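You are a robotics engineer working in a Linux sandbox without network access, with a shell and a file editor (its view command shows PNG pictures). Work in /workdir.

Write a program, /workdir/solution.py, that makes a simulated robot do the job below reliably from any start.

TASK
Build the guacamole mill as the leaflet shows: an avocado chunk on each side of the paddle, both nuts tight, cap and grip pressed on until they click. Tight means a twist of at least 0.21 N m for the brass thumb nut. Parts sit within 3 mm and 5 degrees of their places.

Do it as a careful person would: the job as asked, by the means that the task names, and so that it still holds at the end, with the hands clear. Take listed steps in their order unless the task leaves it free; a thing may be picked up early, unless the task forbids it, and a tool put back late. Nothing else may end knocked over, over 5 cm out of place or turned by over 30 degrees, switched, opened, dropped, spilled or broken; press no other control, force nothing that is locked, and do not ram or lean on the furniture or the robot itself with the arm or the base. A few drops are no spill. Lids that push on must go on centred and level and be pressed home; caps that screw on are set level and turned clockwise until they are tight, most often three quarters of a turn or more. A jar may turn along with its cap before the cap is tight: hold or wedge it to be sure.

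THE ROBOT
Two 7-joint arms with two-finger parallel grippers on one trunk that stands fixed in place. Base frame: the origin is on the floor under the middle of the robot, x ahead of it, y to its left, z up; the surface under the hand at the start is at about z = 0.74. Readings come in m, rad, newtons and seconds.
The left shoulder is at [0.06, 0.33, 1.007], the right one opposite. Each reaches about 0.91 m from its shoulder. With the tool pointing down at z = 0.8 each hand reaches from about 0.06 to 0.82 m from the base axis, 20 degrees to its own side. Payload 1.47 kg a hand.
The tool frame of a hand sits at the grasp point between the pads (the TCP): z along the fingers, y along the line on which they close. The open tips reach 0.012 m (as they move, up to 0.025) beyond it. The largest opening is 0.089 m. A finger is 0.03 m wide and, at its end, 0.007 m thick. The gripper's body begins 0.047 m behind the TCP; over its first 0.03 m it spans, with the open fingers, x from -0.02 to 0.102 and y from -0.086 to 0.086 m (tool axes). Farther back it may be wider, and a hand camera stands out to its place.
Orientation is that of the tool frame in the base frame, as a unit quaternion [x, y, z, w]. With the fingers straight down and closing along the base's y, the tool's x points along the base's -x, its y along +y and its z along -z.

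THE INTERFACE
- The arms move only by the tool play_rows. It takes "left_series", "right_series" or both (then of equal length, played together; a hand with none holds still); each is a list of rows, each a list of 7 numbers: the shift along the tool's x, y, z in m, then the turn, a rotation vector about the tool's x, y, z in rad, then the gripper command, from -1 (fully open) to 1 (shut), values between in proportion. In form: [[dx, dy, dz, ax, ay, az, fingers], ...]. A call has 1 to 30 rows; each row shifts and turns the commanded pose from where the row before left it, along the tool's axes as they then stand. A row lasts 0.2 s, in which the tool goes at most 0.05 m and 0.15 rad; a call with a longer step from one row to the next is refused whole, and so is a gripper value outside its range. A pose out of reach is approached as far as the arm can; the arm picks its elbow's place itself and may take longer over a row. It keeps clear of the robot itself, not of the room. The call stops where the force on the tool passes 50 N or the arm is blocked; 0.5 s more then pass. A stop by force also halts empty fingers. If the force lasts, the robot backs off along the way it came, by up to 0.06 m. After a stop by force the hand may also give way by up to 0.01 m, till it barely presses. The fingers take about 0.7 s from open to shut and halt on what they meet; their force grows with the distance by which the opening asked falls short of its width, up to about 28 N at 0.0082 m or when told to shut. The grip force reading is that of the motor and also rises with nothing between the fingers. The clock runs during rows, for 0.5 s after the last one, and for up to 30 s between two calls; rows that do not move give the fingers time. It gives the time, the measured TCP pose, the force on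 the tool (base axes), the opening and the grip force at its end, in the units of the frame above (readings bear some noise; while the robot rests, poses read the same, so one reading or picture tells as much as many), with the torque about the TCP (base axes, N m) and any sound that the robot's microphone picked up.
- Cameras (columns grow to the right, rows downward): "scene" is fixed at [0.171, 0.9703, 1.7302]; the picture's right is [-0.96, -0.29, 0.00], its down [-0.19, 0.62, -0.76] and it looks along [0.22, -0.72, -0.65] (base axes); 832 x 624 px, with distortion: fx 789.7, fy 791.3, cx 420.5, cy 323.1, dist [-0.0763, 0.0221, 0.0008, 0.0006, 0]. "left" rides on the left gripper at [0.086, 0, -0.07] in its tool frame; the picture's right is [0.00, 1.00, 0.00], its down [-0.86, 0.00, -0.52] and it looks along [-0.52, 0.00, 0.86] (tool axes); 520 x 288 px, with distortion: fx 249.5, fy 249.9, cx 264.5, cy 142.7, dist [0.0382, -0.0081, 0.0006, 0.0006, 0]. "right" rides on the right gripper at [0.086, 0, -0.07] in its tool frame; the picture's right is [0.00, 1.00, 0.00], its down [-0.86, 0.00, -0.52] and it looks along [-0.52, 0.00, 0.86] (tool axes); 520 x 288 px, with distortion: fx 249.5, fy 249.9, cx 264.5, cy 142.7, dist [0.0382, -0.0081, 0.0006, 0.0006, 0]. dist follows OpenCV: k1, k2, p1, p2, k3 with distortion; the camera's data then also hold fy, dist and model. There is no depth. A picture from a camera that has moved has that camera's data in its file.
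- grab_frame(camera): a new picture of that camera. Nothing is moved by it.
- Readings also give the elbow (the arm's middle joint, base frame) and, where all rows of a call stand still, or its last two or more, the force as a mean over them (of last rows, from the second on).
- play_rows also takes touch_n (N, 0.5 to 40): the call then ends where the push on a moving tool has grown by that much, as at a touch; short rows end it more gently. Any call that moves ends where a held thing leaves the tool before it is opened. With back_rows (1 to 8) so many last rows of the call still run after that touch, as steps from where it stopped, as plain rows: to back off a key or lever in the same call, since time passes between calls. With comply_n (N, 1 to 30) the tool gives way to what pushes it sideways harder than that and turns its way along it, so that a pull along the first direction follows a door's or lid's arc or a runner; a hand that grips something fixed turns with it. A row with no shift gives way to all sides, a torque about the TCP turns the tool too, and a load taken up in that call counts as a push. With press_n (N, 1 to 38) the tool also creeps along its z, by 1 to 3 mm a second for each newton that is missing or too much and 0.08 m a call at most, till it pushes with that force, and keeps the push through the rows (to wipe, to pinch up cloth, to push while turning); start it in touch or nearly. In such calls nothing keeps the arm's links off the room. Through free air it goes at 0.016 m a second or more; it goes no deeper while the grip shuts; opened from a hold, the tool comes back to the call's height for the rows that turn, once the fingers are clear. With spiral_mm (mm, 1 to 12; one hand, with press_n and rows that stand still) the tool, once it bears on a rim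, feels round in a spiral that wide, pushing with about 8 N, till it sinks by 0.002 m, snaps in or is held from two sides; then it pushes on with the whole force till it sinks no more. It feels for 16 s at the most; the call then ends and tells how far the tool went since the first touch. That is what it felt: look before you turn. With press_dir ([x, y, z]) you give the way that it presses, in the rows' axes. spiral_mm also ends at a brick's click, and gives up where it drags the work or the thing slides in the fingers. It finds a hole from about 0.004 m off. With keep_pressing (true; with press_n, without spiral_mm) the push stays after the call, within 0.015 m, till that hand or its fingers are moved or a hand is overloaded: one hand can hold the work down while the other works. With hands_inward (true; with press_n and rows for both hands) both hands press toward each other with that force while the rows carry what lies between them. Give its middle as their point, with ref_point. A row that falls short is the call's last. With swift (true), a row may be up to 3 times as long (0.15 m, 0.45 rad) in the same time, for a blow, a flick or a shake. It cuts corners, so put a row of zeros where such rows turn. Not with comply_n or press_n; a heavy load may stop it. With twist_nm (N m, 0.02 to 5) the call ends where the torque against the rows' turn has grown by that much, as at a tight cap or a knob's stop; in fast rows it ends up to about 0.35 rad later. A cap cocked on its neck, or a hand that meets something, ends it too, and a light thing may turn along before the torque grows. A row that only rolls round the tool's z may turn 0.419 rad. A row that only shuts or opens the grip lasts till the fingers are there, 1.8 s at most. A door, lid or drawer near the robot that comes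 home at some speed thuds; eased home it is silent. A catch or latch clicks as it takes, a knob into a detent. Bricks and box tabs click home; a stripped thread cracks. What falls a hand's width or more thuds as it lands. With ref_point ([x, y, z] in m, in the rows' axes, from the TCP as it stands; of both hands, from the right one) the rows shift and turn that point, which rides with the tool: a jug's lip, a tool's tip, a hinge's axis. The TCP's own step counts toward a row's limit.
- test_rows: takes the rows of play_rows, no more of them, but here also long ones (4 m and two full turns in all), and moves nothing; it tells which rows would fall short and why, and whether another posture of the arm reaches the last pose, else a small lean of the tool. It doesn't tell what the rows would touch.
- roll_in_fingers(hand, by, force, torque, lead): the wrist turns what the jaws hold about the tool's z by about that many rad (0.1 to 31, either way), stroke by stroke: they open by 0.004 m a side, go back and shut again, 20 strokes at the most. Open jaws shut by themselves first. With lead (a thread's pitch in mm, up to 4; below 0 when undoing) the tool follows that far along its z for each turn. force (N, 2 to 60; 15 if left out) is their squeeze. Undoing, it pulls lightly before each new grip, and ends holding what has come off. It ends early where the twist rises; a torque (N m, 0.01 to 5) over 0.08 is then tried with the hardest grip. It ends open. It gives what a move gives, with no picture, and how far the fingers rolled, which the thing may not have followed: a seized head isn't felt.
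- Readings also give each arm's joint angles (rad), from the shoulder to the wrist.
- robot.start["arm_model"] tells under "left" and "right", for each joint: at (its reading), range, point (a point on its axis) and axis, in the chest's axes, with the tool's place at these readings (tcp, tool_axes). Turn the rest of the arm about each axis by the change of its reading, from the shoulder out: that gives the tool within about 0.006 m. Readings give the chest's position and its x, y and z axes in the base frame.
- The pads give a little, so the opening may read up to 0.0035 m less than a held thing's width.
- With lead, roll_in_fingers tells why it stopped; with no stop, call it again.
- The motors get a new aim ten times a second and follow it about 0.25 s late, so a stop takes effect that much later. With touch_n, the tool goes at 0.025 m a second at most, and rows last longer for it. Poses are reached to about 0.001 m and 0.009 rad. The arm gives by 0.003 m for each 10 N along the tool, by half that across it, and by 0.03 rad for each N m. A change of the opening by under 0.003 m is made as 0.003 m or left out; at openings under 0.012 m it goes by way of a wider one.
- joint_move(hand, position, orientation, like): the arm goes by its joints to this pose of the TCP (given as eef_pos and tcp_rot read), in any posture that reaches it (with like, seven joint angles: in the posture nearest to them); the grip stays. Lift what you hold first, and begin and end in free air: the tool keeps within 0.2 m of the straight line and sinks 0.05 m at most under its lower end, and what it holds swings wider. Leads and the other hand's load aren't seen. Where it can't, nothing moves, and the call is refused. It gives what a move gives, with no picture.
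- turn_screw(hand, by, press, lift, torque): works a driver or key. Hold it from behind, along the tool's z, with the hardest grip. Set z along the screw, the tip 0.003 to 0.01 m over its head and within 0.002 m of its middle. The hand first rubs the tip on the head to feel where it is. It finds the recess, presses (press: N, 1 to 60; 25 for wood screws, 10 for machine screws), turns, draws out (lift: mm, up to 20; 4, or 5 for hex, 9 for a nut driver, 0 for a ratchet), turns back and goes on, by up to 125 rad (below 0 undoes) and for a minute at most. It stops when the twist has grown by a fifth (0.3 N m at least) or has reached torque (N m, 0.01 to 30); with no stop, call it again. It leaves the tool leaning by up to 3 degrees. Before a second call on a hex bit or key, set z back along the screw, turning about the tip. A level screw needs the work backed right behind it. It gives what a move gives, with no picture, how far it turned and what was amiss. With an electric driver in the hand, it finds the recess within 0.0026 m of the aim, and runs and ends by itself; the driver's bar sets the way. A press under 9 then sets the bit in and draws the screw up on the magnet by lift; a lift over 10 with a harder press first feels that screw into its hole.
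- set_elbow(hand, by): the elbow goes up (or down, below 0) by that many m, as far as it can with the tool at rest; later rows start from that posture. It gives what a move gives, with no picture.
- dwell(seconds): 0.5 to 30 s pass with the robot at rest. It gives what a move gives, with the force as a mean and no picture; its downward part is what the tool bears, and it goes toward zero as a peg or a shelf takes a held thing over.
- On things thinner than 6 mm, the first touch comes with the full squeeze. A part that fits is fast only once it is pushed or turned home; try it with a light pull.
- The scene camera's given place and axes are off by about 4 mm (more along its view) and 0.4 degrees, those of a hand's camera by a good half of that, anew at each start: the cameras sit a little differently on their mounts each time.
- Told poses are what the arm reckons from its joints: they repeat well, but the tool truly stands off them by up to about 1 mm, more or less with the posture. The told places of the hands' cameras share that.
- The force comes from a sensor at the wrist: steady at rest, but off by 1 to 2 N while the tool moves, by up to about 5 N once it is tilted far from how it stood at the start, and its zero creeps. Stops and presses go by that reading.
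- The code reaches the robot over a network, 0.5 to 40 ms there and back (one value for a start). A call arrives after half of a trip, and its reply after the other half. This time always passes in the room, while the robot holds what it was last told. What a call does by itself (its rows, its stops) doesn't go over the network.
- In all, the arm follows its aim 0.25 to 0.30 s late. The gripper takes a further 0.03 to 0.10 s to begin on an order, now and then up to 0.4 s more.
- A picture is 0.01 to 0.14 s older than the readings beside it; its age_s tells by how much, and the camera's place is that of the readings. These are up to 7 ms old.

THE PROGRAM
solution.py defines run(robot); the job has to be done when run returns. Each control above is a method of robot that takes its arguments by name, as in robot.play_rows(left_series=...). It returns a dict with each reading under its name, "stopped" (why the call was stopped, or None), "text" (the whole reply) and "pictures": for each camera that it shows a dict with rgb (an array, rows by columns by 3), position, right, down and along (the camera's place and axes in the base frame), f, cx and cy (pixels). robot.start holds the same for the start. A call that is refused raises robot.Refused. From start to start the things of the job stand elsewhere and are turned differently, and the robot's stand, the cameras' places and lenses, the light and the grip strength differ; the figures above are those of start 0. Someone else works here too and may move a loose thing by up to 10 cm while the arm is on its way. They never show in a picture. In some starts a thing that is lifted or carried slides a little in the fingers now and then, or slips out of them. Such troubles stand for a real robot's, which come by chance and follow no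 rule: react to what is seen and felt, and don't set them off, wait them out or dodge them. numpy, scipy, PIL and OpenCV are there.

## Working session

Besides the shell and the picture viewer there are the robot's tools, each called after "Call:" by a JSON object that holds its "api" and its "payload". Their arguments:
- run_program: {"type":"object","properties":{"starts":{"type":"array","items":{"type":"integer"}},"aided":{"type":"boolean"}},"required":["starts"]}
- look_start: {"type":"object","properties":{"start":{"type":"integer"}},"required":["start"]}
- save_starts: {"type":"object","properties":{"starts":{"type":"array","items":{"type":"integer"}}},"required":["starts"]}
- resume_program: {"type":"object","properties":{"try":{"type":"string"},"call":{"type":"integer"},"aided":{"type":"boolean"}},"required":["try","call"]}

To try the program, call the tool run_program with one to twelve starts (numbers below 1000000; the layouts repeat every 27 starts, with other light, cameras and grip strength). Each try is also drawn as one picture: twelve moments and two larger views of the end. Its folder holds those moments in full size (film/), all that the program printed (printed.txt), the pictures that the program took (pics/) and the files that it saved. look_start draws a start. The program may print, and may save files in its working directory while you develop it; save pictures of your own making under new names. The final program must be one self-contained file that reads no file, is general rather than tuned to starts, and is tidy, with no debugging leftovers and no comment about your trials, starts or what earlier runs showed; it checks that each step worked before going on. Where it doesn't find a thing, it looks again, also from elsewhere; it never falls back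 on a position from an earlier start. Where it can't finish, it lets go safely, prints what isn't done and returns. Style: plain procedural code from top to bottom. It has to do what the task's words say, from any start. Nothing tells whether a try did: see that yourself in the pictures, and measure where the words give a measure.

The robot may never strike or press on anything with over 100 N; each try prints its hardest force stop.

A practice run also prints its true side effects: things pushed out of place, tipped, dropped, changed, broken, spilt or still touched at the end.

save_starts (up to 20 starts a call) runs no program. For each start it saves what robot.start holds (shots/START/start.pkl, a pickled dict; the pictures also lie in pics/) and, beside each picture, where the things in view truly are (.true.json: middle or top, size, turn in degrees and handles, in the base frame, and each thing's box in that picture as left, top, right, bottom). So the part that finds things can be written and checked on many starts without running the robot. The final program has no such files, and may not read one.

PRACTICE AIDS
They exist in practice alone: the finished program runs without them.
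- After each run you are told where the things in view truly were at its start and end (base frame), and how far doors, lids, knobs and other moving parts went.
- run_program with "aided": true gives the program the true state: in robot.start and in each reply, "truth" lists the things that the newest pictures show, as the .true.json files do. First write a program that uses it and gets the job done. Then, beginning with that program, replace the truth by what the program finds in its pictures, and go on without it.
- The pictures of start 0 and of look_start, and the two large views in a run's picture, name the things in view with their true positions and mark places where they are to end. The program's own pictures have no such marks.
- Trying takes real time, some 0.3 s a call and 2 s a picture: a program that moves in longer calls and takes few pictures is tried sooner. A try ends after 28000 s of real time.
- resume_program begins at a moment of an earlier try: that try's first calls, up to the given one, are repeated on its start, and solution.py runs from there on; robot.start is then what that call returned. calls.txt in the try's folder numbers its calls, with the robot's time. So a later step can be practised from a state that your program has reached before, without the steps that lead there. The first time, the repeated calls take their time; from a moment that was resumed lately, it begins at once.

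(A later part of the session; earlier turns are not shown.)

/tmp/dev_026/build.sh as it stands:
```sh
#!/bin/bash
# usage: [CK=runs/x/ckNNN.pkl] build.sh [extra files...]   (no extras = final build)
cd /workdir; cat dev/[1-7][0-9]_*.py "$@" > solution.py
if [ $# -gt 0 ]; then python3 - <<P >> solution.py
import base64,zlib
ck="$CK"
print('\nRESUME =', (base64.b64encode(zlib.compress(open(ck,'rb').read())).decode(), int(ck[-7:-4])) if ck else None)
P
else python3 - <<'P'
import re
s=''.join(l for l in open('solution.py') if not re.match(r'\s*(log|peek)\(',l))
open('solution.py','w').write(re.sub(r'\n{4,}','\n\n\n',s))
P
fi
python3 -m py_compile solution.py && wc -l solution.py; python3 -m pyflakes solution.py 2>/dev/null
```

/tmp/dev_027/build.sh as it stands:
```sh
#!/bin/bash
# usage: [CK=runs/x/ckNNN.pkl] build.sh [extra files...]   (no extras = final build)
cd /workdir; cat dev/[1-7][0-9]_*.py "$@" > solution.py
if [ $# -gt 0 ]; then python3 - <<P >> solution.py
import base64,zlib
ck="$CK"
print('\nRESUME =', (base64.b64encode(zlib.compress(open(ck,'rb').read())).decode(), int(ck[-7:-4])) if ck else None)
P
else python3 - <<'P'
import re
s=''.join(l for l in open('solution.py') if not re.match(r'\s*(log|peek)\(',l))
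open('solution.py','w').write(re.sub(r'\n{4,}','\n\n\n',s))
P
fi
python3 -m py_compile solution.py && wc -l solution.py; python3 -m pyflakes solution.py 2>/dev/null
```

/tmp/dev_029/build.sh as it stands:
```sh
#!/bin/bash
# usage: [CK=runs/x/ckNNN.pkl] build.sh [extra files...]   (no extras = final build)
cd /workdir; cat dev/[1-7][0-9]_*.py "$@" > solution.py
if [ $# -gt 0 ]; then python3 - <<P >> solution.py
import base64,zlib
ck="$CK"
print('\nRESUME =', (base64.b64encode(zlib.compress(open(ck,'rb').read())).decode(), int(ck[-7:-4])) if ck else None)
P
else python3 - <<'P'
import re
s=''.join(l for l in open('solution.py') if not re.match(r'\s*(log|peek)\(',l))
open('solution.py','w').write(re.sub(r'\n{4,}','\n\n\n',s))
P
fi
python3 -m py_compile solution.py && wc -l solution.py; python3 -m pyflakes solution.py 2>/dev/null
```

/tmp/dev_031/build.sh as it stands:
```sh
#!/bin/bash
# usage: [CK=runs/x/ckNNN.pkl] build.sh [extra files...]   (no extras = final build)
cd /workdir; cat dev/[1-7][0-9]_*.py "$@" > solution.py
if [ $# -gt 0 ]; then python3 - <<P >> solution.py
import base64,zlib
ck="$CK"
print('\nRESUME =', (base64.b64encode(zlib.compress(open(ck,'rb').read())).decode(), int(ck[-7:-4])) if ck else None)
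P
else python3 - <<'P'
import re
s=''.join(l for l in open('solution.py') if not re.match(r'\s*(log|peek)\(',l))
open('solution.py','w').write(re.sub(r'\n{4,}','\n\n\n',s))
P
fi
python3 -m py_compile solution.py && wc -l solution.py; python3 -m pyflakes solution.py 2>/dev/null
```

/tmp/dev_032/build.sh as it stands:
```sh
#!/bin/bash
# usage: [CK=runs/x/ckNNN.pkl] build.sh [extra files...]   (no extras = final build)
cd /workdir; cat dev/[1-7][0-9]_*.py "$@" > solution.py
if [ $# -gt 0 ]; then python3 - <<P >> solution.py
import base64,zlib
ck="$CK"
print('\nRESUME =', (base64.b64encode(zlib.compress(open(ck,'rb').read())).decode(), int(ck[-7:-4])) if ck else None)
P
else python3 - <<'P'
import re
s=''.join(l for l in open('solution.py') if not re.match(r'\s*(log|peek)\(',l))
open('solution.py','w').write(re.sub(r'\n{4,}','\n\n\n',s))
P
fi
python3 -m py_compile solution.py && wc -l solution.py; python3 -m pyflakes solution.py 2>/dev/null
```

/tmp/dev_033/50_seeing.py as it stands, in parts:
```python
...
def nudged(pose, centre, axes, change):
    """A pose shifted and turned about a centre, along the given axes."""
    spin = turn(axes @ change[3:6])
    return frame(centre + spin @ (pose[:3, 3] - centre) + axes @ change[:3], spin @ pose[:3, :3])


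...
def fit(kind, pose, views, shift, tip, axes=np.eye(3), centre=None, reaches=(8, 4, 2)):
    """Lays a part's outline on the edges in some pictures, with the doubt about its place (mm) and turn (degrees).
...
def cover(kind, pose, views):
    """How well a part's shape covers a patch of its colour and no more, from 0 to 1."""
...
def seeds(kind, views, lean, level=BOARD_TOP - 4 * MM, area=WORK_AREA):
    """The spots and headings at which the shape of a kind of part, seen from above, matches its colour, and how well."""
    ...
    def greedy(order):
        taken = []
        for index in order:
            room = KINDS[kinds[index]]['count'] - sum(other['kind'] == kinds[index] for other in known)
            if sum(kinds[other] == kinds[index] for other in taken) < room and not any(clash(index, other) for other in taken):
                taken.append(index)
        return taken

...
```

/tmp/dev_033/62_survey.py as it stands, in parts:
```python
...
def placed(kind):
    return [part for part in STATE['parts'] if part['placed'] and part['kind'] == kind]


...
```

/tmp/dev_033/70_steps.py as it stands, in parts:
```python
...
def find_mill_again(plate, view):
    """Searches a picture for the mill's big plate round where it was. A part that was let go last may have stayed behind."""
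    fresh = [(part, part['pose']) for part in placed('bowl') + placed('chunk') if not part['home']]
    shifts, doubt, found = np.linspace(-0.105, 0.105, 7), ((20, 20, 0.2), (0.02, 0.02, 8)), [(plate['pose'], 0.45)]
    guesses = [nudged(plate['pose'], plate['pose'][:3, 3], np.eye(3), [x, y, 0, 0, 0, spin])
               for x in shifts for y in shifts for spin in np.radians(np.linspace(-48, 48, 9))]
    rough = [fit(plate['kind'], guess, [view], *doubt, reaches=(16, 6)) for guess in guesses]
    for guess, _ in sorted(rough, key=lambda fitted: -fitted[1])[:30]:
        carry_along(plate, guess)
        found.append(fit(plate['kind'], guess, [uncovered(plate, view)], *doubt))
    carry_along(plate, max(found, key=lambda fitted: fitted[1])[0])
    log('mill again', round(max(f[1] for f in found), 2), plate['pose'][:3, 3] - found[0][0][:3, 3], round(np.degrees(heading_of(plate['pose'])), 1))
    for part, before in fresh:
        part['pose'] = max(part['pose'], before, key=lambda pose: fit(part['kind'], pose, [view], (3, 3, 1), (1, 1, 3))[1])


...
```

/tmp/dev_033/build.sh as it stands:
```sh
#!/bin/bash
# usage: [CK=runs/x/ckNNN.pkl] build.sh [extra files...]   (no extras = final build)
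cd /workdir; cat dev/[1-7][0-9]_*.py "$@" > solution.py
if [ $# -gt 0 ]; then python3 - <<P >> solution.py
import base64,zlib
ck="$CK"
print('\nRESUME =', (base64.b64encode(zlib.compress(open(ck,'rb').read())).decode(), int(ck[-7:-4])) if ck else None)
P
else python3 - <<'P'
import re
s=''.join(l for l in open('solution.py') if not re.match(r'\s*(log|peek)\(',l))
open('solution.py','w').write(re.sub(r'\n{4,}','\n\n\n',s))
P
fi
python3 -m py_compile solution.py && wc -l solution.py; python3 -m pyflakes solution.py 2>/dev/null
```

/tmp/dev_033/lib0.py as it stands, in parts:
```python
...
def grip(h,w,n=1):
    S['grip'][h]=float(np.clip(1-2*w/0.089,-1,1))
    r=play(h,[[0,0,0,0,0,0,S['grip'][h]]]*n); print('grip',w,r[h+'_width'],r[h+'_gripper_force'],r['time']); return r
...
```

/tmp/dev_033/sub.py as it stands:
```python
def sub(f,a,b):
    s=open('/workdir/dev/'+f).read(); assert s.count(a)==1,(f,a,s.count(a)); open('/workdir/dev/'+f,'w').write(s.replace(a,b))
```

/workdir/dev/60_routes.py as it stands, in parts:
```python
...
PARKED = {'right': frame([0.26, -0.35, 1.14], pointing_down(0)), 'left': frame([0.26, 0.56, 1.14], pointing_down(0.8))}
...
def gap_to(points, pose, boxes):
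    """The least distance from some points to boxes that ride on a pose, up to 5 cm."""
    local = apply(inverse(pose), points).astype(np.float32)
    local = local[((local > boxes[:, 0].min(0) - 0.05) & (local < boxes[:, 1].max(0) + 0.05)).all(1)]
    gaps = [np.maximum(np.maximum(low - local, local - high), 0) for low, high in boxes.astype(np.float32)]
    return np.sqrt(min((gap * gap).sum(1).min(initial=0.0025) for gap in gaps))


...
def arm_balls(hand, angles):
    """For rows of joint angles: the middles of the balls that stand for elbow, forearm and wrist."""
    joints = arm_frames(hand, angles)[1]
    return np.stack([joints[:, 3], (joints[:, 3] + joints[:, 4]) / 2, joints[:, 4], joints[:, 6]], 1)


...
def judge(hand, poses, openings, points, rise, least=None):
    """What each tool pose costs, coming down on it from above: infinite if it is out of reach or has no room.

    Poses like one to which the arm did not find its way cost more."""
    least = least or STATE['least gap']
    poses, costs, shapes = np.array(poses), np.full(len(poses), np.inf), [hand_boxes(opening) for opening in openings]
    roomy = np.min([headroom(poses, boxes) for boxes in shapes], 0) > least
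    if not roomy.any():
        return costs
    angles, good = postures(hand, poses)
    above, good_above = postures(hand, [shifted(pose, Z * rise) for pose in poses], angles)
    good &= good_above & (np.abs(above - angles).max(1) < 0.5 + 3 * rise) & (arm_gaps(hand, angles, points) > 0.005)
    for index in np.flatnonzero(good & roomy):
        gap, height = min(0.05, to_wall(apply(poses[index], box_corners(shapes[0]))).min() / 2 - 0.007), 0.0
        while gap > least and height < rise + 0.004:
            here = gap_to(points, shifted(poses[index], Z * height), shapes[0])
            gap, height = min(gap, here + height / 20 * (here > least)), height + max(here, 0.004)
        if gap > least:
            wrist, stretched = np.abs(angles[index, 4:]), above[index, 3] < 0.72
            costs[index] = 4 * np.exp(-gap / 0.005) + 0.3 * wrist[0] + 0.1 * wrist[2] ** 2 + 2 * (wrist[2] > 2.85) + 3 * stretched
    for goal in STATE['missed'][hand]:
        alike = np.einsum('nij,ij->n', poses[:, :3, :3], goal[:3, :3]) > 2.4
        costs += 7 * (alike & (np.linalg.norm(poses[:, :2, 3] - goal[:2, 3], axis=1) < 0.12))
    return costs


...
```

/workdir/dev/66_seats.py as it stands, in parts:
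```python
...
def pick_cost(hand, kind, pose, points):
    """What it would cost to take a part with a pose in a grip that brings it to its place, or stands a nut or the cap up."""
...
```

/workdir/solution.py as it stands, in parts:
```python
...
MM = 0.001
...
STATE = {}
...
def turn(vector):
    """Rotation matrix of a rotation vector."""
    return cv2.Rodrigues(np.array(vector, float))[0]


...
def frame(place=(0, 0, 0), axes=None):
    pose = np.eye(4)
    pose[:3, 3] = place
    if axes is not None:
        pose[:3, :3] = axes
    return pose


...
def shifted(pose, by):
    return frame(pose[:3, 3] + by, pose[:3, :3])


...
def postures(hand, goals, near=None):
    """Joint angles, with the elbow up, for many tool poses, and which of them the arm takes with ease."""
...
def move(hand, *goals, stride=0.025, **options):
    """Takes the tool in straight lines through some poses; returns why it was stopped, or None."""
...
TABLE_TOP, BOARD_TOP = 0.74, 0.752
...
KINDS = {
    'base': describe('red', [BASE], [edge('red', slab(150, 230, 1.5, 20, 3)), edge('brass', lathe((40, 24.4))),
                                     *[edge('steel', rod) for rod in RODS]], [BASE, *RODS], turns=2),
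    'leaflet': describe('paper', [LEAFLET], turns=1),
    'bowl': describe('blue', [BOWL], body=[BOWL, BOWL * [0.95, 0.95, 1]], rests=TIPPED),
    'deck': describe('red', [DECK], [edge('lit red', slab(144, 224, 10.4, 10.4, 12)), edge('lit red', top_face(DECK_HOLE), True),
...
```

```bash
cd /workdir; python3 - <<'E'
exec(open('/workdir/dev/sub.py').read())
sub('60_routes.py','''            wrist, stretched = np.abs(angles[index, 4:]), above[index, 3] < 0.72
            costs[index] = 4 * np.exp(-gap / 0.005) + 0.3 * wrist[0] + 0.1 * wrist[2] ** 2 + 2 * (wrist[2] > 2.85) + 3 * stretched
''','''            wrist, stretch = np.abs(angles[index, 4:]), max(1.05 - above[index, 3], 0)
            costs[index] = (4 * np.exp(-gap / 0.005) + 0.3 * wrist[0] + 0.1 * wrist[2] ** 2 + 2 * (wrist[2] > 2.85)
                            + 3 * stretch + 3 * (stretch > 0.33))
''')
sub('70_steps.py','''    fresh = [(part, part['pose']) for part in placed('bowl') + placed('chunk') if not part['home']]
''','''    fresh = [(part, part['pose']) for kind in ('bowl', 'chunk', 'long spacer', 'short spacer') for part in placed(kind) if not part['home']]
''')
E
grep -n "fresh" dev/70_steps.py; cat dev/50_seeing.py
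```

```text
15:    notice(views, afresh=kind)
602:    fresh = [(part, part['pose']) for kind in ('bowl', 'chunk', 'long spacer', 'short spacer') for part in placed(kind) if not part['home']]
612:    for part, before in fresh:


# ---------------------------------------------------------------- seeing the parts

# Scores from which a part counts as seen, as found, and as found in just that pose.
SEEN, SURE, PLAIN = 0.3, 0.45, 0.7


def ramp(value, start, end):
    return np.clip((value - start) / (end - start), 0, 1)


def likeness(view, colour):
    """For each pixel, how much it looks like a colour, judged against the wood as that camera last saw it from above."""
    if not view['maps']:
        logs = np.log(cv2.GaussianBlur(view['image'], (0, 0), 0.6) + 6)
        shades = np.stack([logs.mean(2), logs[..., 0] - logs[..., 1], logs[..., 1] - logs[..., 2]])
        wood = (np.abs(shades[1] - 0.24) < 0.12) & (np.abs(shades[2] - 0.5) < 0.2) & (shades[0] > np.median(shades[0]))
        if wood.mean() > 0.03 and view['eye'][2, 2] < -0.6:
            STATE['wood'][view['hand']] = np.median(shades[:, wood], 1)
        usual = STATE['wood'].get(view['hand'], [np.percentile(shades[0], 80), 0.23, 0.47])
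        light, red, yellow = shades - np.float32(usual)[:, None, None]
        ripe = ramp(yellow + red + 0.7 * light, -0.1, 0.1)
        glare = ramp(view['image'][..., 1], 195, 220) * ramp(light, 0.15, 0.3) * ramp(yellow, -0.44, -0.36)
        view['maps'] = {
            'red': ramp(red - 0.6 * yellow, 0.06, 0.2) * ramp(red, -0.04, 0.05) * ramp(light, -1.9, -1.4),
            'green': ramp(red, -0.03, -0.12) * ramp(yellow - 2 * red, 0.15, 0.35) * (1 - ripe),
            'avocado': ramp(red, 0.04, -0.08) * ramp(yellow, 0.15, 0.4) * ripe,
            'brass': np.maximum(ramp(yellow, 0.17, 0.45) * ramp(red, -0.14, -0.04), glare),
            'blue': ramp(yellow + red, -0.45, -0.85),
            'black': ramp(light + 2 * np.minimum(yellow + red, 0), -0.7, -1.15) * ramp(yellow + red, 0.22, 0.05)
            * ramp(yellow + red, -0.95, -0.7) * ramp(red, -0.36, -0.26),
            'grey': ramp(yellow + red, -0.1, -0.3) * ramp(yellow + red, -0.95, -0.7) * ramp(light, -0.9, -0.5),
            'tin': ramp(yellow + red, -0.2, -0.45) * ramp(yellow + red, -1.1, -0.85) * ramp(light, -0.9, -0.5),
            'paper': ramp(yellow + red, -0.1, -0.25) * ramp(light, -1.0, -0.6),
            'steel': ramp(yellow + red + 0.15 * light, 0.0, -0.25),
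            'yellow': ramp(yellow, 0.17, 0.5), 'light': ramp(light, -1.0, 0.3), 'dark': ramp(light, -0.7, -2.4)}
        view['maps']['lit red'] = view['maps']['red'] * ramp(light, -1.4, -0.3)
        view['maps']['lit black'] = view['maps']['black'] * ramp(light, -1.8, -0.7)
    return view['maps'][colour]


def outline(view, points):
    """Spots along the outline of a convex piece, their pixels and outward normals, and the outline itself."""
    pixels = project(view, points)
    ring = cv2.convexHull(pixels.astype(np.float32), returnPoints=False)[:, 0]
    edges = pixels[np.roll(ring, -1)] - pixels[ring]
    lengths = np.linalg.norm(edges, axis=1) + 1e-9
    ends = np.cumsum(lengths)
    marks = np.linspace(0, ends[-1], int(np.clip(ends[-1] / 3, 8, 200)), endpoint=False)
    edge = np.searchsorted(ends, marks, 'right')
    back = ((ends[edge] - marks) / lengths[edge])[:, None]
    spots = points[ring[edge]] * back + points[np.roll(ring, -1)[edge]] * (1 - back)
    normals = edges[edge, ::-1] * [1, -1] / lengths[edge, None]
    return spots, project(view, spots), normals, pixels[ring].astype(np.float32)


def depth_in(ring, pixels):
    """How far some pixels lie inside a convex outline."""
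    normals = (np.roll(ring, -1, 0) - ring)[:, ::-1] * [1, -1]
    normals /= np.linalg.norm(normals, axis=1)[:, None] + 1e-9
    return ((ring * normals).sum(1) - pixels @ normals.T).min(1)


def contours(view, kind, pose):
    """The visible stretches of a part's edges: (colour, spots, pixels, normals away from the colour) for each."""
    edges = KINDS[kind]['edges']
    lines = [outline(view, apply(pose, piece['points'])) for piece in edges]
    found = []
    for piece, (spots, pixels, normals, _) in zip(edges, lines):
        seen = visible(view, spots)
        for ring in view.get('hidden', ()):
            seen &= depth_in(ring, pixels) < -2
        if np.ptp(piece['points'][:, 2]) == 0:
            seen &= unit(view['eye'][:3, 3] - spots[0]) @ pose[:3, 2] * (1 if piece['points'][0, 2] else -1) > 0.3
        if piece['within'] is not None:
            seen &= depth_in(outline(view, apply(pose, piece['within']))[3], pixels) > 2
        for other, line in zip(edges, lines):
            if other is not piece and other['colour'] == piece['colour'] and np.ptp(other['points'][:, 2]) > 0:
                seen &= piece['inward'] | (depth_in(line[3], pixels) < -1)
        if seen.any():
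            found.append((piece['colour'], spots[seen], pixels[seen], normals[seen] * (-1 if piece['inward'] else 1)))
    return found


def nudged(pose, centre, axes, change):
    """A pose shifted and turned about a centre, along the given axes."""
    spin = turn(axes @ change[3:6])
    return frame(centre + spin @ (pose[:3, 3] - centre) + axes @ change[:3], spin @ pose[:3, :3])


def part_rows(view, kind, pose, reach):
    """The edge rows of a part, each with a last entry that is 0 on shiny steel and 1 on plain colours."""
    rows = [np.c_[edge_rows(view, *line, reach, likeness(view, colour)), np.full(len(line[0]), colour != 'steel')]
            for colour, *line in contours(view, kind, pose)]
    rows = np.vstack(rows or [np.zeros((0, 9))])
    rows[:, 7] = ramp(rows[:, 7], 0.05, 0.4)
    return rows


def fit(kind, pose, views, shift, tip, axes=np.eye(3), centre=None, reaches=(8, 4, 2)):
    """Lays a part's outline on the edges in some pictures, with the doubt about its place (mm) and turn (degrees).

    Returns the pose, and the share of its visible outline that lies on edges of its colour."""
    spread = np.r_[np.multiply(shift, MM), np.radians(tip), 0.4] + 1e-6
    centre = apply(pose, KINDS[kind]['middle']) if centre is None else centre
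    change, share = np.zeros(7), 0.0
    for reach in reaches:
        now = nudged(pose, centre, axes, change)
        rows = np.vstack([part_rows(view, kind, now, reach) for view in views])
        offsets, strength, plain = rows[:, 6:].T
        if plain.sum() < 8:
            return now, 0.0
        effect = np.c_[effect_on(rows, centre + axes @ change[:3], axes), np.ones(len(rows))]
        weights = strength * (0.3 + 0.7 * plain) * min(0.25, 30 / len(rows))
        step, misses = robust_step(effect, offsets - change[6], weights, spread, change, reach)
        change += step
        share = np.average(strength * (np.abs(misses) < 1.5), weights=plain)
    return nudged(pose, centre, axes, change), share


def sharpness(kind, pose, views):
    """How closely a part's outline follows the edges in some pictures, from 0 to 1."""
    rows = np.vstack([part_rows(view, kind, pose, 2) for view in views])
    if len(rows) < 4:
        return 0.0
    offsets, strength, plain = rows[:, 6:].T
    near = np.exp(-((offsets - np.clip(np.median(offsets), -0.5, 0.5)) / 0.7) ** 2)
    return np.average(strength * near, weights=0.3 + 0.7 * plain)


def finger_match(views, mount):
    """How well the outline of the open fingers shows in some pictures, if the camera has a mount."""
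    rows = np.vstack([finger_rows({**view, 'eye': view['tool'] @ mount}, 3) for view in views])
    return np.mean(np.sqrt(rows[:, 7]) * np.exp(-(rows[:, 6] / 1.5) ** 2))


def fit_mount(views, parts, shift, reaches):
    """The camera's mount, from a first guess at its shift, by where the open fingers and some level parts show."""
    spread = np.r_[1.1 * MM, 1.1 * MM, 2.5 * MM, [0.0035] * 3, 0.3, np.tile([0.004, 0.004, 0.03, 0.4], len(parts))]
    error = np.r_[shift, np.zeros(len(spread) - 3)]
    for reach in reaches:
        effects, offsets, weights = [], [], []
        for view in views:
            view = {**view, 'eye': view['tool'] @ CAMERA_MOUNT @ frame(error[:3], turn(error[3:6]))}
            found = [(finger_rows(view, reach), 6, None)]
            for index, part in enumerate(parts if reach < 5 else ()):
                x, y, spin = error[7 + 4 * index:10 + 4 * index]
                pose = nudged(part['pose'], middle_of(part), np.eye(3), [x, y, 0, 0, 0, spin])
                found.append((part_rows(view, part['kind'], pose, reach), 10 + 4 * index, middle_of(part)))
            for rows, column, centre in found:
                effect = np.zeros((len(rows), len(error)))
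                effect[:, :6], effect[:, column] = -effect_on(rows, view['eye'][:3, 3], view['eye'][:3, :3]), 1
                if centre is not None:
                    effect[:, column - 3:column] = effect_on(rows, centre, np.eye(3))[:, [0, 1, 5]]
                effects.append(effect)
                offsets.append(rows[:, 6] - error[column])
                weights.append((rows[:, 7] > 0.2) / len(views) if centre is None else 0.04 * rows[:, 7] * rows[:, 8])
        error += robust_step(np.vstack(effects), np.hstack(offsets), np.hstack(weights), spread, error, reach)[0]
    return CAMERA_MOUNT @ frame(error[:3], turn(error[3:6]))


def calibrate(views, parts=()):
    """The camera's true mount on the tool, by which the pictures are corrected. A poor fit is begun anew from other guesses."""
    mount = fit_mount(views, parts, np.zeros(3), (14, 8, 4, 3, 3))
    if finger_match(views, mount) < 0.6:
        others = [fit_mount(views, parts, MM * np.array([x, y, z]), (6, 5, 4, 3, 3))
                  for x in (-6, -3, 0, 3, 6) for y in (-4, 0, 4) for z in (-4, 4)]
        mount = max([mount, *others], key=lambda other: finger_match(views, other) + 0.12 * (other is mount))
    for view in views:
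        view['eye'] = view['tool'] @ mount
    return mount


def clear_pixels(view):
    """The pixels that look at the table top and not at a finger, the leaflet or the mill, or its parts of the colour sought."""
    if 'clear' not in view:
        height, width = view['image'].shape[:2]
        mask = np.zeros((height, width), np.uint8)
        mask[4:-4, 4:-4] = 1
        if 'bench' in STATE:
            spots = on_level(view, np.stack(np.meshgrid(np.arange(width), np.arange(height)), -1), TABLE_TOP)
            local = apply(inverse(STATE['bench']), spots)
            mask &= (local[..., 0] > TABLE_EDGE + 3 * MM) & (local[..., 1] > WALL + 10 * MM)
        for low, high in finger_boxes(view['opening']):
            box = np.stack(np.meshgrid(*np.transpose([low - 1.5 * MM, high + 1.5 * MM])), -1).reshape(-1, 3)
            cv2.fillConvexPoly(mask, cv2.convexHull(project(view, apply(view['tool'], box)).astype(np.int32)), 0)
        for part in STATE['parts']:
            if part['placed'] and (part['kind'] == 'leaflet' or view.get('sought') in (None, KINDS[part['kind']]['colour'])):
                for solid in KINDS[part['kind']]['solids'] if part['kind'] == 'base' else [KINDS[part['kind']]['body']]:
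                    cv2.fillConvexPoly(mask, cv2.convexHull(np.int32(project(view, apply(part['pose'], solid)))), 0)
        view['clear'] = mask.astype(np.float32)
    return view['clear']


def silhouette(kind, to_pixels, size):
    """A part's main colour as a mask, and a band beside it."""
    shape = np.zeros(size, np.uint8)
    for value, pieces in ((1, KINDS[kind]['solids']), (0, KINDS[kind]['holes'])):
        for piece in pieces:
            cv2.fillConvexPoly(shape, cv2.convexHull(np.int32(to_pixels(piece) * 16)), value, shift=4)
    return shape, cv2.dilate(shape, np.ones((13, 13))) - cv2.dilate(shape, np.ones((3, 3)))


def cover(kind, pose, views):
    """How well a part's shape covers a patch of its colour and no more, from 0 to 1."""
    scores, weights = [0.0], [0.1]
    for view in views:
        points = apply(pose, np.vstack(KINDS[kind]['solids']))
        pixels = project(view, points)
        low, high = np.int32(np.maximum([pixels.min(0) - 8, pixels.max(0) + 9], 0))
        window = np.s_[low[1]:high[1], low[0]:high[0]]
        clear, like = clear_pixels(view)[window], likeness(view, KINDS[kind]['colour'])[window]
        if clear.any():
            inside, beside = silhouette(kind, lambda piece: project(view, apply(pose, piece)) - low, clear.shape) * clear
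            scores.append((like * inside).sum() / (inside.sum() + 1) - 1.5 * (like * beside).sum() / (beside.sum() + 1))
            weights.append(sample(clear_pixels(view), pixels[None]).mean() ** 2)
    return np.average(scores, weights=weights)


def resting(kind, middle, heading, lean, level):
    """The pose of a part with its middle over a spot and its lowest point on a level."""
    axes = turn(Z * heading) @ turn(Y * np.radians(lean))
    pose = frame(middle - axes @ KINDS[kind]['middle'], axes)
    return shifted(pose, Z * (level - apply(pose, KINDS[kind]['body'])[:, 2].min()))


def is_tipped(pose):
    return 4 < lean_of(pose) < 80


def can_rest(kind, pose, slack=5 * MM):
    """Whether a part could stay so: on the board, on the table, or tipped over the board's edge."""
    points = apply(pose, KINDS[kind]['body'])
    beyond, height = off_board(points), points[:, 2] - BOARD_TOP
    if height.min() > -4 * MM:
        return off_board(apply(pose, KINDS[kind]['middle'])) < slack
    return beyond[height < -3 * MM].min() > -slack and (not is_tipped(pose) or np.hypot(beyond, height).min() < slack + MM)


def mosaic(views, colour, z, area):
    """A colour's likeness on a level plane, as the mean over some pictures, and the spots of its cells."""
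    spots = np.stack(np.meshgrid(*[np.arange(low, high, 0.002) for low, high in np.transpose(area)], [z]), -1)[:, :, 0]
    total, weight = 0, 1e-3
    for view in views:
        pixels = project(view, spots)
        clear = sample(clear_pixels(view), pixels)
        total, weight = total + clear * sample(likeness(view, colour), pixels), weight + clear
    return np.float32(total / weight), spots


def seeds(kind, views, lean, level=BOARD_TOP - 4 * MM, area=WORK_AREA):
    """The spots and headings at which the shape of a kind of part, seen from above, matches its colour, and how well."""
    poses = [resting(kind, np.zeros(3), heading, lean, level)
             for heading in np.arange(0, np.pi, np.pi / 12 if lean or KINDS[kind]['turns'] < 3 else np.pi)]
    like, spots = mosaic(views, KINDS[kind]['colour'], apply(poses[0], KINDS[kind]['middle'])[2], area)
    half = int(np.ptp(np.vstack(KINDS[kind]['solids']), axis=0).max() / 0.003) + 8
    matches = []
    for pose in poses:
        inside, beside = silhouette(kind, lambda piece: apply(pose, piece)[:, :2] / 0.002 + half, (2 * half + 1,) * 2)
        kernel = np.float32(inside / inside.sum() - 0.8 * beside / beside.sum())
        matches.append(cv2.filter2D(like, -1, kernel, borderType=cv2.BORDER_CONSTANT))
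    best = cv2.GaussianBlur(np.max(matches, 0), (0, 0), 1)
    peaks = np.argwhere((best == cv2.dilate(best, np.ones((13, 13)))) & (best > max(0.15, 0.35 * best.max())))
    return [(spots[row, column], np.argmax([match[row, column] for match in matches]) * np.pi / 12, best[row, column])
            for row, column in sorted(peaks, key=lambda peak: -best[tuple(peak)])[:8]]


def settle(kind, pose, views, shift=8, reaches=(8, 4, 2)):
    """Fits a part that rests on the bench; returns its pose and how well it shows."""
    axes = turn(Z * np.arctan2(pose[1, 2], pose[0, 2]))
    points = apply(pose, KINDS[kind]['body'])
    to_level = min([level - points[:, 2].min() for _, level in KINDS[kind]['rests']], key=abs)
    if is_tipped(pose) or abs(to_level) > 3.5 * MM:
        pose, share = fit(kind, pose, views, (shift, shift, 0.3), (3, 10, 15), axes, points[points[:, 2].argmin()], reaches)
    else:
        tip = (0.1, 0.5, 15) if lean_of(pose) > 45 else (0.1, 0.1, 10)
        pose, share = fit(kind, shifted(pose, Z * to_level), views, (shift, shift, 0.3), tip, axes, None, reaches)
    return pose, (share + cover(kind, pose, views)) / 2 - 0.04 * (is_tipped(pose) or lean_of(pose) > 100)


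def sightings(kind, views):
    """Where a kind of part seems to be in some pictures, as new parts."""
    found = []
    for lying in {lean == 90 for lean, _ in KINDS[kind]['rests']}:
        for spot, angle, _ in seeds(kind, views, 90 * lying):
            for lean, level in [rest for rest in KINDS[kind]['rests'] if (rest[0] == 90) == lying]:
                count = 8 if lean % 180 else 1 if KINDS[kind]['turns'] > 2 else 4
                poses = [resting(kind, spot, angle + 2 * np.pi * k / count, lean, level) for k in range(count)]
                scores = [cover(kind, pose, views) if can_rest(kind, pose, 10 * MM) else 0 for pose in poses]
                for index in np.argsort(scores)[-2:]:
                    if scores[index] > 0.05:
                        pose, score = settle(kind, poses[index], views)
                        if score > 0.4 and can_rest(kind, pose):
                            found.append({'kind': kind, 'pose': pose, 'score': score, 'placed': False})
    return found


def askew_part(kind, spot, angle, views):
    """A new part near a spot, in the pose in which it shows best in some pictures, however it lies or leans."""
    angles = np.arange(8) * np.pi / 4
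    turns = [turn(Z * (angle + heading)) @ turn(Y * lean) for heading in angles for lean in angles[:5 if KINDS[kind]['turns'] > 1 else 8]]
    poses = sorted([frame(spot - axes @ KINDS[kind]['middle'], axes) for axes in turns], key=lambda pose: -cover(kind, pose, views))
    poses = [fit(kind, pose, views, (8, 8, 12), (20, 20, 20), reaches=(12, 7, 4, 2))[0] for pose in poses[:20]]
    poses = [fit(kind, pose, views, (3, 3, 3), (8, 8, 8), reaches=(3, 2))[0] for pose in poses]
    scores = [0.7 * sharpness(kind, pose, views) + 0.4 * cover(kind, pose, views) for pose in poses]
    return {'kind': kind, 'pose': poses[np.argmax(scores)], 'score': max(scores), 'placed': False, 'askew': True}


def is_borne(part):
    """Whether a part lies on the bench or on something, and not in the air or in the table."""
    points = body_of(part)
    return points[:, 2].min() > TABLE_TOP - 4 * MM and (
        (points[:, 2] - ground(points)).min() < 12 * MM or cKDTree(obstacles()).query(points)[0].min() < 7 * MM)


def askew_sightings(kind, views, near=None, reach=0.0):
    """Where a kind of part seems to be, in any pose, in pictures from several sides: on the bench, or near a spot on anything."""
    area = WORK_AREA
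    if near is not None:
        area = near[:2] + np.outer([-1, 1], [1, 1]) * (reach + size_of(kind) / 2)
        views = [{**{key: view[key] for key in view if key != 'clear'}, 'sought': KINDS[kind]['colour']} for view in views]
    starts = [seed for level in TABLE_TOP + np.arange(12) * 0.02 for lean in (0, 90) for seed in seeds(kind, views, lean, level, area)]
    taken = [body_of(part) for part in STATE['parts'] if part['score'] > SURE and not part['placed']]
    found = []
    for spot, angle, _ in sorted(starts, key=lambda seed: -seed[2]):
        if len(found) < 4 and all(np.linalg.norm(points - spot, axis=1).min() > 0.012 for points in taken):
            found.append(askew_part(kind, spot, angle, views))
            taken.append(spot[None])
    return [part for part in found
            if part['score'] > SURE and is_borne(part) and (near is None or np.linalg.norm(middle_of(part) - near) < reach)]


def overlap(part, other):
    apart = np.linalg.norm(middle_of(other) - middle_of(part))
    return apart < 0.017 or apart < 0.15 and min(np.linalg.norm(body_of(one) - middle_of(two), axis=1).min()
                                                 for one, two in ((part, other), (other, part))) < 0.008


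def sort_out(found, known):
    """Of some sightings, the best set in which none overlaps another or a known part and no kind is too many."""
    found = [part for part in found
             if not any(overlap(part, other) for other in known if other['kind'] == part['kind'] or not part.get('askew'))]
    found.sort(key=lambda part: -part['score'])
    kinds, clash = [part['kind'] for part in found], functools.cache(lambda a, b: overlap(found[a], found[b]))

    def greedy(order):
        taken = []
        for index in order:
            room = KINDS[kinds[index]]['count'] - sum(other['kind'] == kinds[index] for other in known)
            if sum(kinds[other] == kinds[index] for other in taken) < room and not any(clash(index, other) for other in taken):
                taken.append(index)
        return taken

    best = greedy(range(len(found)))
    for first in sorted(kinds.index(kind) for kind in set(kinds)):
        best = max(best, greedy([first, *best, *range(len(found))]), key=lambda taken: sum(found[k]['score'] - 0.3 for k in taken))
    return [found[index] for index in best]
```

```bash
cd /workdir; dev/build.sh; awk '{ if (length($0)>130) print NR": "length($0)": "$0 }' solution.py | cut -c1-210; grep -n "#" solution.py | grep -v -- "-----" | cut -c1-170 | head -60
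```

```text
2263 solution.py
805: 138:     turns = [turn(Z * (angle + heading)) @ turn(Y * lean) for heading in angles for lean in angles[:5 if KINDS[kind]['turns'] > 1 else 8]]
806: 132:     poses = sorted([frame(spot - axes @ KINDS[kind]['middle'], axes) for axes in turns], key=lambda pose: -cover(kind, pose, views))
826: 135:     starts = [seed for level in TABLE_TOP + np.arange(12) * 0.02 for lean in (0, 90) for seed in seeds(kind, views, lean, level, area)]
860: 131:         best = max(best, greedy([first, *best, *range(len(found))]), key=lambda taken: sum(found[k]['score'] - 0.3 for k in taken))
947: 134:     return cKDTree([*arm_balls(hand, postures(hand, [PARKED[hand]])[0])[0], *PARKED[hand][:3, 3] + np.outer([0.06, -0.06, -0.18], Z)])
996: 138:             and all(gap_to(points, pose @ place, boxes) > margin for pose in poses[np.argsort(poses[:, 2, 3])] for place, boxes in shapes)
1343: 131:                         plans.append({'cost': cost + grip['cost'] + rank, 'kind': kind, 'hand': hand, 'grip': grip, 'seats': seats,
1456: 134:                 cost += pick_cost(hand, kind, pose, others) + lean / (8 if kind in ('nut', 'cap') else 30) if np.isfinite(cost) else 0
1649: 139:         fits = [fit(kind, shifted(before, -Z * slid * MM), [view], (0.3, 0.2, 1.5 if slid else 0.6), (roll, 1, 0.4), axes, pads, (5, 3, 2))
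1799: 133:     move(hand, *[nudged(STATE['aim'][hand], centre, np.eye(3), [1.3 * MM * x, 1.3 * MM * y, -depth * share, 0.015 * x, 0.015 * y, 0])
1888: 131:     part['pose'] = frame([*pose[:2, 3], seat['pose'][2, 3] - seat['short']], seat['pose'][:3, :3] @ turn(-Y * seat.get('tilt', 0)))
2002: 140:                          for pose, opening in ((low, narrow), (goal, wide)) for back in (0, 0.01, 0.02)) for low, goal in zip(lows, goals)])
2077: 140:     fresh = [(part, part['pose']) for kind in ('bowl', 'chunk', 'long spacer', 'short spacer') for part in placed(kind) if not part['home']]
2227: 132:     """The kinds of parts that are not yet all home, in the leaflet's order. The grip is pressed on once the cap holds the crank."""
107:# Straight stretches of the outline of one fully open finger, in the tool's axes.
388:# Some flat parts lie on two battens each: their length and their places along the part (mm).
390:# The bench round the mill, in the axes of its base: the board's corners, the table's near edge and the wall.
475:    # Not parts, but the spots by which paddle and crank are measured where they have to meet.
508:# Scores from which a part counts as seen, as found, and as found in just that pose.
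867:# The pegs and the paddle's socket on the board, a fence before the things at the table's far left, and its near edge.
871:# How to look at a spot, in order of choice: the camera's dip in degrees, and how much farther off it stays.
875:# The room round the mill into which someone may push it while a hand is on its way.
1096:# Places for the camera over the bench, in the axes of the mill's base: hand, x, y and heading.
1275:# The grips by which a nut or the cap with some lean is turned a quarter toward upright.
1281:# Further grips that serve only to set a part down where it is easier to take.
1351:# For each kind, in the leaflet's order: the part that shows where it goes, its spots on that part, its height there,
1352:# and the heights above its place at which it may catch on the way down, each with the play that it has (all in mm).
1369:# For parts that fit only when rightly turned: how far from their middle a turn takes up their play.
1372:# From how far over their places some parts may be let go, where the hand has no room lower down (mm).
1374:# A chunk that has swung in the fingers may be let go a little tilted (rad).
1376:# The heights over their places under which parts have found their way in, to be let go, turned or pressed (mm).
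1379:# The crank hangs on the shaft's key by so much, without and with the cap, and turns on it by so much to either side (rad).
1383:# The openings by which the fingers come down on the grip, with the lower one staying just under the crank.
1385:# The room that the mill takes up as it grows.
```

```bash
cd /workdir; (OMP_NUM_THREADS=1 timeout 500 python3 dev/dry.py 033_start346 > /tmp/dryA.txt 2>&1 &  OMP_NUM_THREADS=1 timeout 500 python3 dev/dry.py 033_start342 > /tmp/dryB.txt 2>&1; wait); tail -5 /tmp/dryA.txt /tmp/dryB.txt | cut -c1-400
```

```text
tail: option used in invalid context -- 5
```

```bash
cd /workdir; for f in /tmp/dryA.txt /tmp/dryB.txt; do tail -n 6 $f | cut -c1-500; done; python3 - <<'E'
exec(open('/workdir/dev/sub.py').read())
sub('50_seeing.py','''    turns = [turn(Z * (angle + heading)) @ turn(Y * lean) for heading in angles for lean in angles[:5 if KINDS[kind]['turns'] > 1 else 8]]
    poses = sorted([frame(spot - axes @ KINDS[kind]['middle'], axes) for axes in turns], key=lambda pose: -cover(kind, pose, views))
''','''    leans = angles[:5] if KINDS[kind]['turns'] > 1 else angles
    turns = [turn(Z * (angle + heading)) @ turn(Y * lean) for heading in angles for lean in leans]
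    poses = [frame(spot - axes @ KINDS[kind]['middle'], axes) for axes in turns]
    poses.sort(key=lambda pose: -cover(kind, pose, views))
''')
sub('50_seeing.py','''    starts = [seed for level in TABLE_TOP + np.arange(12) * 0.02 for lean in (0, 90) for seed in seeds(kind, views, lean, level, area)]
''','''    levels = TABLE_TOP + np.arange(12) * 0.02
    starts = [seed for level in levels for lean in (0, 90) for seed in seeds(kind, views, lean, level, area)]
''')
sub('50_seeing.py','''        best = max(best, greedy([first, *best, *range(len(found))]), key=lambda taken: sum(found[k]['score'] - 0.3 for k in taken))
''','''        other = greedy([first, *best, *range(len(found))])
        best = max(best, other, key=lambda taken: sum(found[k]['score'] - 0.3 for k in taken))
''')
sub('60_routes.py','''    return cKDTree([*arm_balls(hand, postures(hand, [PARKED[hand]])[0])[0], *PARKED[hand][:3, 3] + np.outer([0.06, -0.06, -0.18], Z)])
''','''    balls = arm_balls(hand, postures(hand, [PARKED[hand]])[0])[0]
    return cKDTree([*balls, *PARKED[hand][:3, 3] + np.outer([0.06, -0.06, -0.18], Z)])
''')
sub('60_routes.py','''            and all(gap_to(points, pose @ place, boxes) > margin for pose in poses[np.argsort(poses[:, 2, 3])] for place, boxes in shapes)
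''','''            and all(gap_to(points, pose @ place, boxes) > margin
                    for pose in poses[np.argsort(poses[:, 2, 3])] for place, boxes in shapes)
''')
sub('64_grips.py','''                        plans.append({'cost': cost + grip['cost'] + rank, 'kind': kind, 'hand': hand, 'grip': grip, 'seats': seats,
                                      'stand': options[costs.argmin()], 'opening': grip['width'] + spare})
''','''                        plans.append({'cost': cost + grip['cost'] + rank, 'kind': kind, 'hand': hand, 'grip': grip,
                                      'seats': seats, 'stand': options[costs.argmin()], 'opening': grip['width'] + spare})
''')
sub('66_seats.py','''                cost += pick_cost(hand, kind, pose, others) + lean / (8 if kind in ('nut', 'cap') else 30) if np.isfinite(cost) else 0
''','''                if np.isfinite(cost):
                    cost += pick_cost(hand, kind, pose, others) + lean / (8 if kind in ('nut', 'cap') else 30)
''')
sub('70_steps.py','''        fits = [fit(kind, shifted(before, -Z * slid * MM), [view], (0.3, 0.2, 1.5 if slid else 0.6), (roll, 1, 0.4), axes, pads, (5, 3, 2))
                for slid in (0, 3, 6, 9)]
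''','''        fits = [fit(kind, shifted(before, -Z * slid * MM), [view], (0.3, 0.2, 1.5 if slid else 0.6), (roll, 1, 0.4),
                    axes, pads, (5, 3, 2)) for slid in (0, 3, 6, 9)]
''')
sub('70_steps.py','''    move(hand, *[nudged(STATE['aim'][hand], centre, np.eye(3), [1.3 * MM * x, 1.3 * MM * y, -depth * share, 0.015 * x, 0.015 * y, 0])
                 for x, y, share in rounds], touch_n=12)
''','''    changes = [[1.3 * MM * x, 1.3 * MM * y, -depth * share, 0.015 * x, 0.015 * y, 0] for x, y, share in rounds]
    move(hand, *[nudged(STATE['aim'][hand], centre, np.eye(3), change) for change in changes], touch_n=12)
''')
sub('70_steps.py','''    part['pose'] = frame([*pose[:2, 3], seat['pose'][2, 3] - seat['short']], seat['pose'][:3, :3] @ turn(-Y * seat.get('tilt', 0)))
''','''    axes = seat['pose'][:3, :3] @ turn(-Y * seat.get('tilt', 0))
    part['pose'] = frame([*pose[:2, 3], seat['pose'][2, 3] - seat['short']], axes)
''')
sub('70_steps.py','''                         for pose, opening in ((low, narrow), (goal, wide)) for back in (0, 0.01, 0.02)) for low, goal in zip(lows, goals)])
''','''                         for pose, opening in ((low, narrow), (goal, wide)) for back in (0, 0.01, 0.02))
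                     for low, goal in zip(lows, goals)])
''')
sub('70_steps.py','''    fresh = [(part, part['pose']) for kind in ('bowl', 'chunk', 'long spacer', 'short spacer') for part in placed(kind) if not part['home']]
''','''    fresh = [(part, part['pose']) for kind in ('bowl', 'chunk', 'long spacer', 'short spacer')
             for part in placed(kind) if not part['home']]
''')
sub('75_job.py','''    """The kinds of parts that are not yet all home, in the leaflet's order. The grip is pressed on once the cap holds the crank."""
''','''    """The kinds of parts that are not yet all home, in the leaflet's order. The grip is pressed once the cap holds the crank."""
''')
E
dev/build.sh; awk '{ if (length($0)>130) print NR": "length($0) }' solution.py; grep -n "def greedy" -A14 dev/50_seeing.py
```

```text
22:0 91s lon:r1.3@60 lon:r3.2 bow:r0.9 >bri:r4.8 dec:l1.3 hop:l0.8 sie:r3.6 pad:r0.5 chu:r6.2@9 chu:r6.4@9 sho:r1.0@60 sho:r3.4 bri:r0.8 nut:r2.2 nut:r2.1 cra:r1.3 >gri:r10.3 gri:r3.2 
   !!35 there is no way to move the cap aside. advance/put_in/set_aside
   
   !!36 there is no way to move the cap aside. advance/put_in/set_aside
   cap:r5.1 The mill is built.
18:0 91s lon:r10.2@60 lon:r3.6@40 bow:r1.0 >bri:r4.8 dec:l4.3 hop:l0.9 sie:r3.6 pad:r0.5 chu:r7.2@9 chu:r9.8@20 sho:r2.4@60 sho:r3.8 bri:r1.0 nut:r2.9 nut:r6.3 cra:r1.5 gri:r4.6 cap:r3.1 The mill is built.
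2273 solution.py
350:    def greedy(order):
351-        taken = []
352-        for index in order:
353-            room = KINDS[kinds[index]]['count'] - sum(other['kind'] == kinds[index] for other in known)
354-            if sum(kinds[other] == kinds[index] for other in taken) < room and not any(clash(index, other) for other in taken):
355-                taken.append(index)
356-        return taken
357-
358-    best = greedy(range(len(found)))
359-    for first in sorted(kinds.index(kind) for kind in set(kinds)):
360-        other = greedy([first, *best, *range(len(found))])
361-        best = max(best, other, key=lambda taken: sum(found[k]['score'] - 0.3 for k in taken))
362-    return [found[index] for index in best]
```

```bash
cd /workdir; rm -rf /tmp/dev_034; cp -r dev /tmp/dev_034; cp solution.py /tmp/solution_034.py; grep -n "log(\|peek(\|open(\|pickle" solution.py; md5sum solution.py; df -h /workdir | tail -1
```

```text
207:    return edge_rows(view, spots, pixels, normals, reach, -np.log(view['image'].mean(2) + 10))
519:        logs = np.log(cv2.GaussianBlur(view['image'], (0, 0), 0.6) + 6)
01edf9d58b2964da4a1f8ad47dae0cb7  solution.py
/dev/vda        252G  9.6G   72G  12% /
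```

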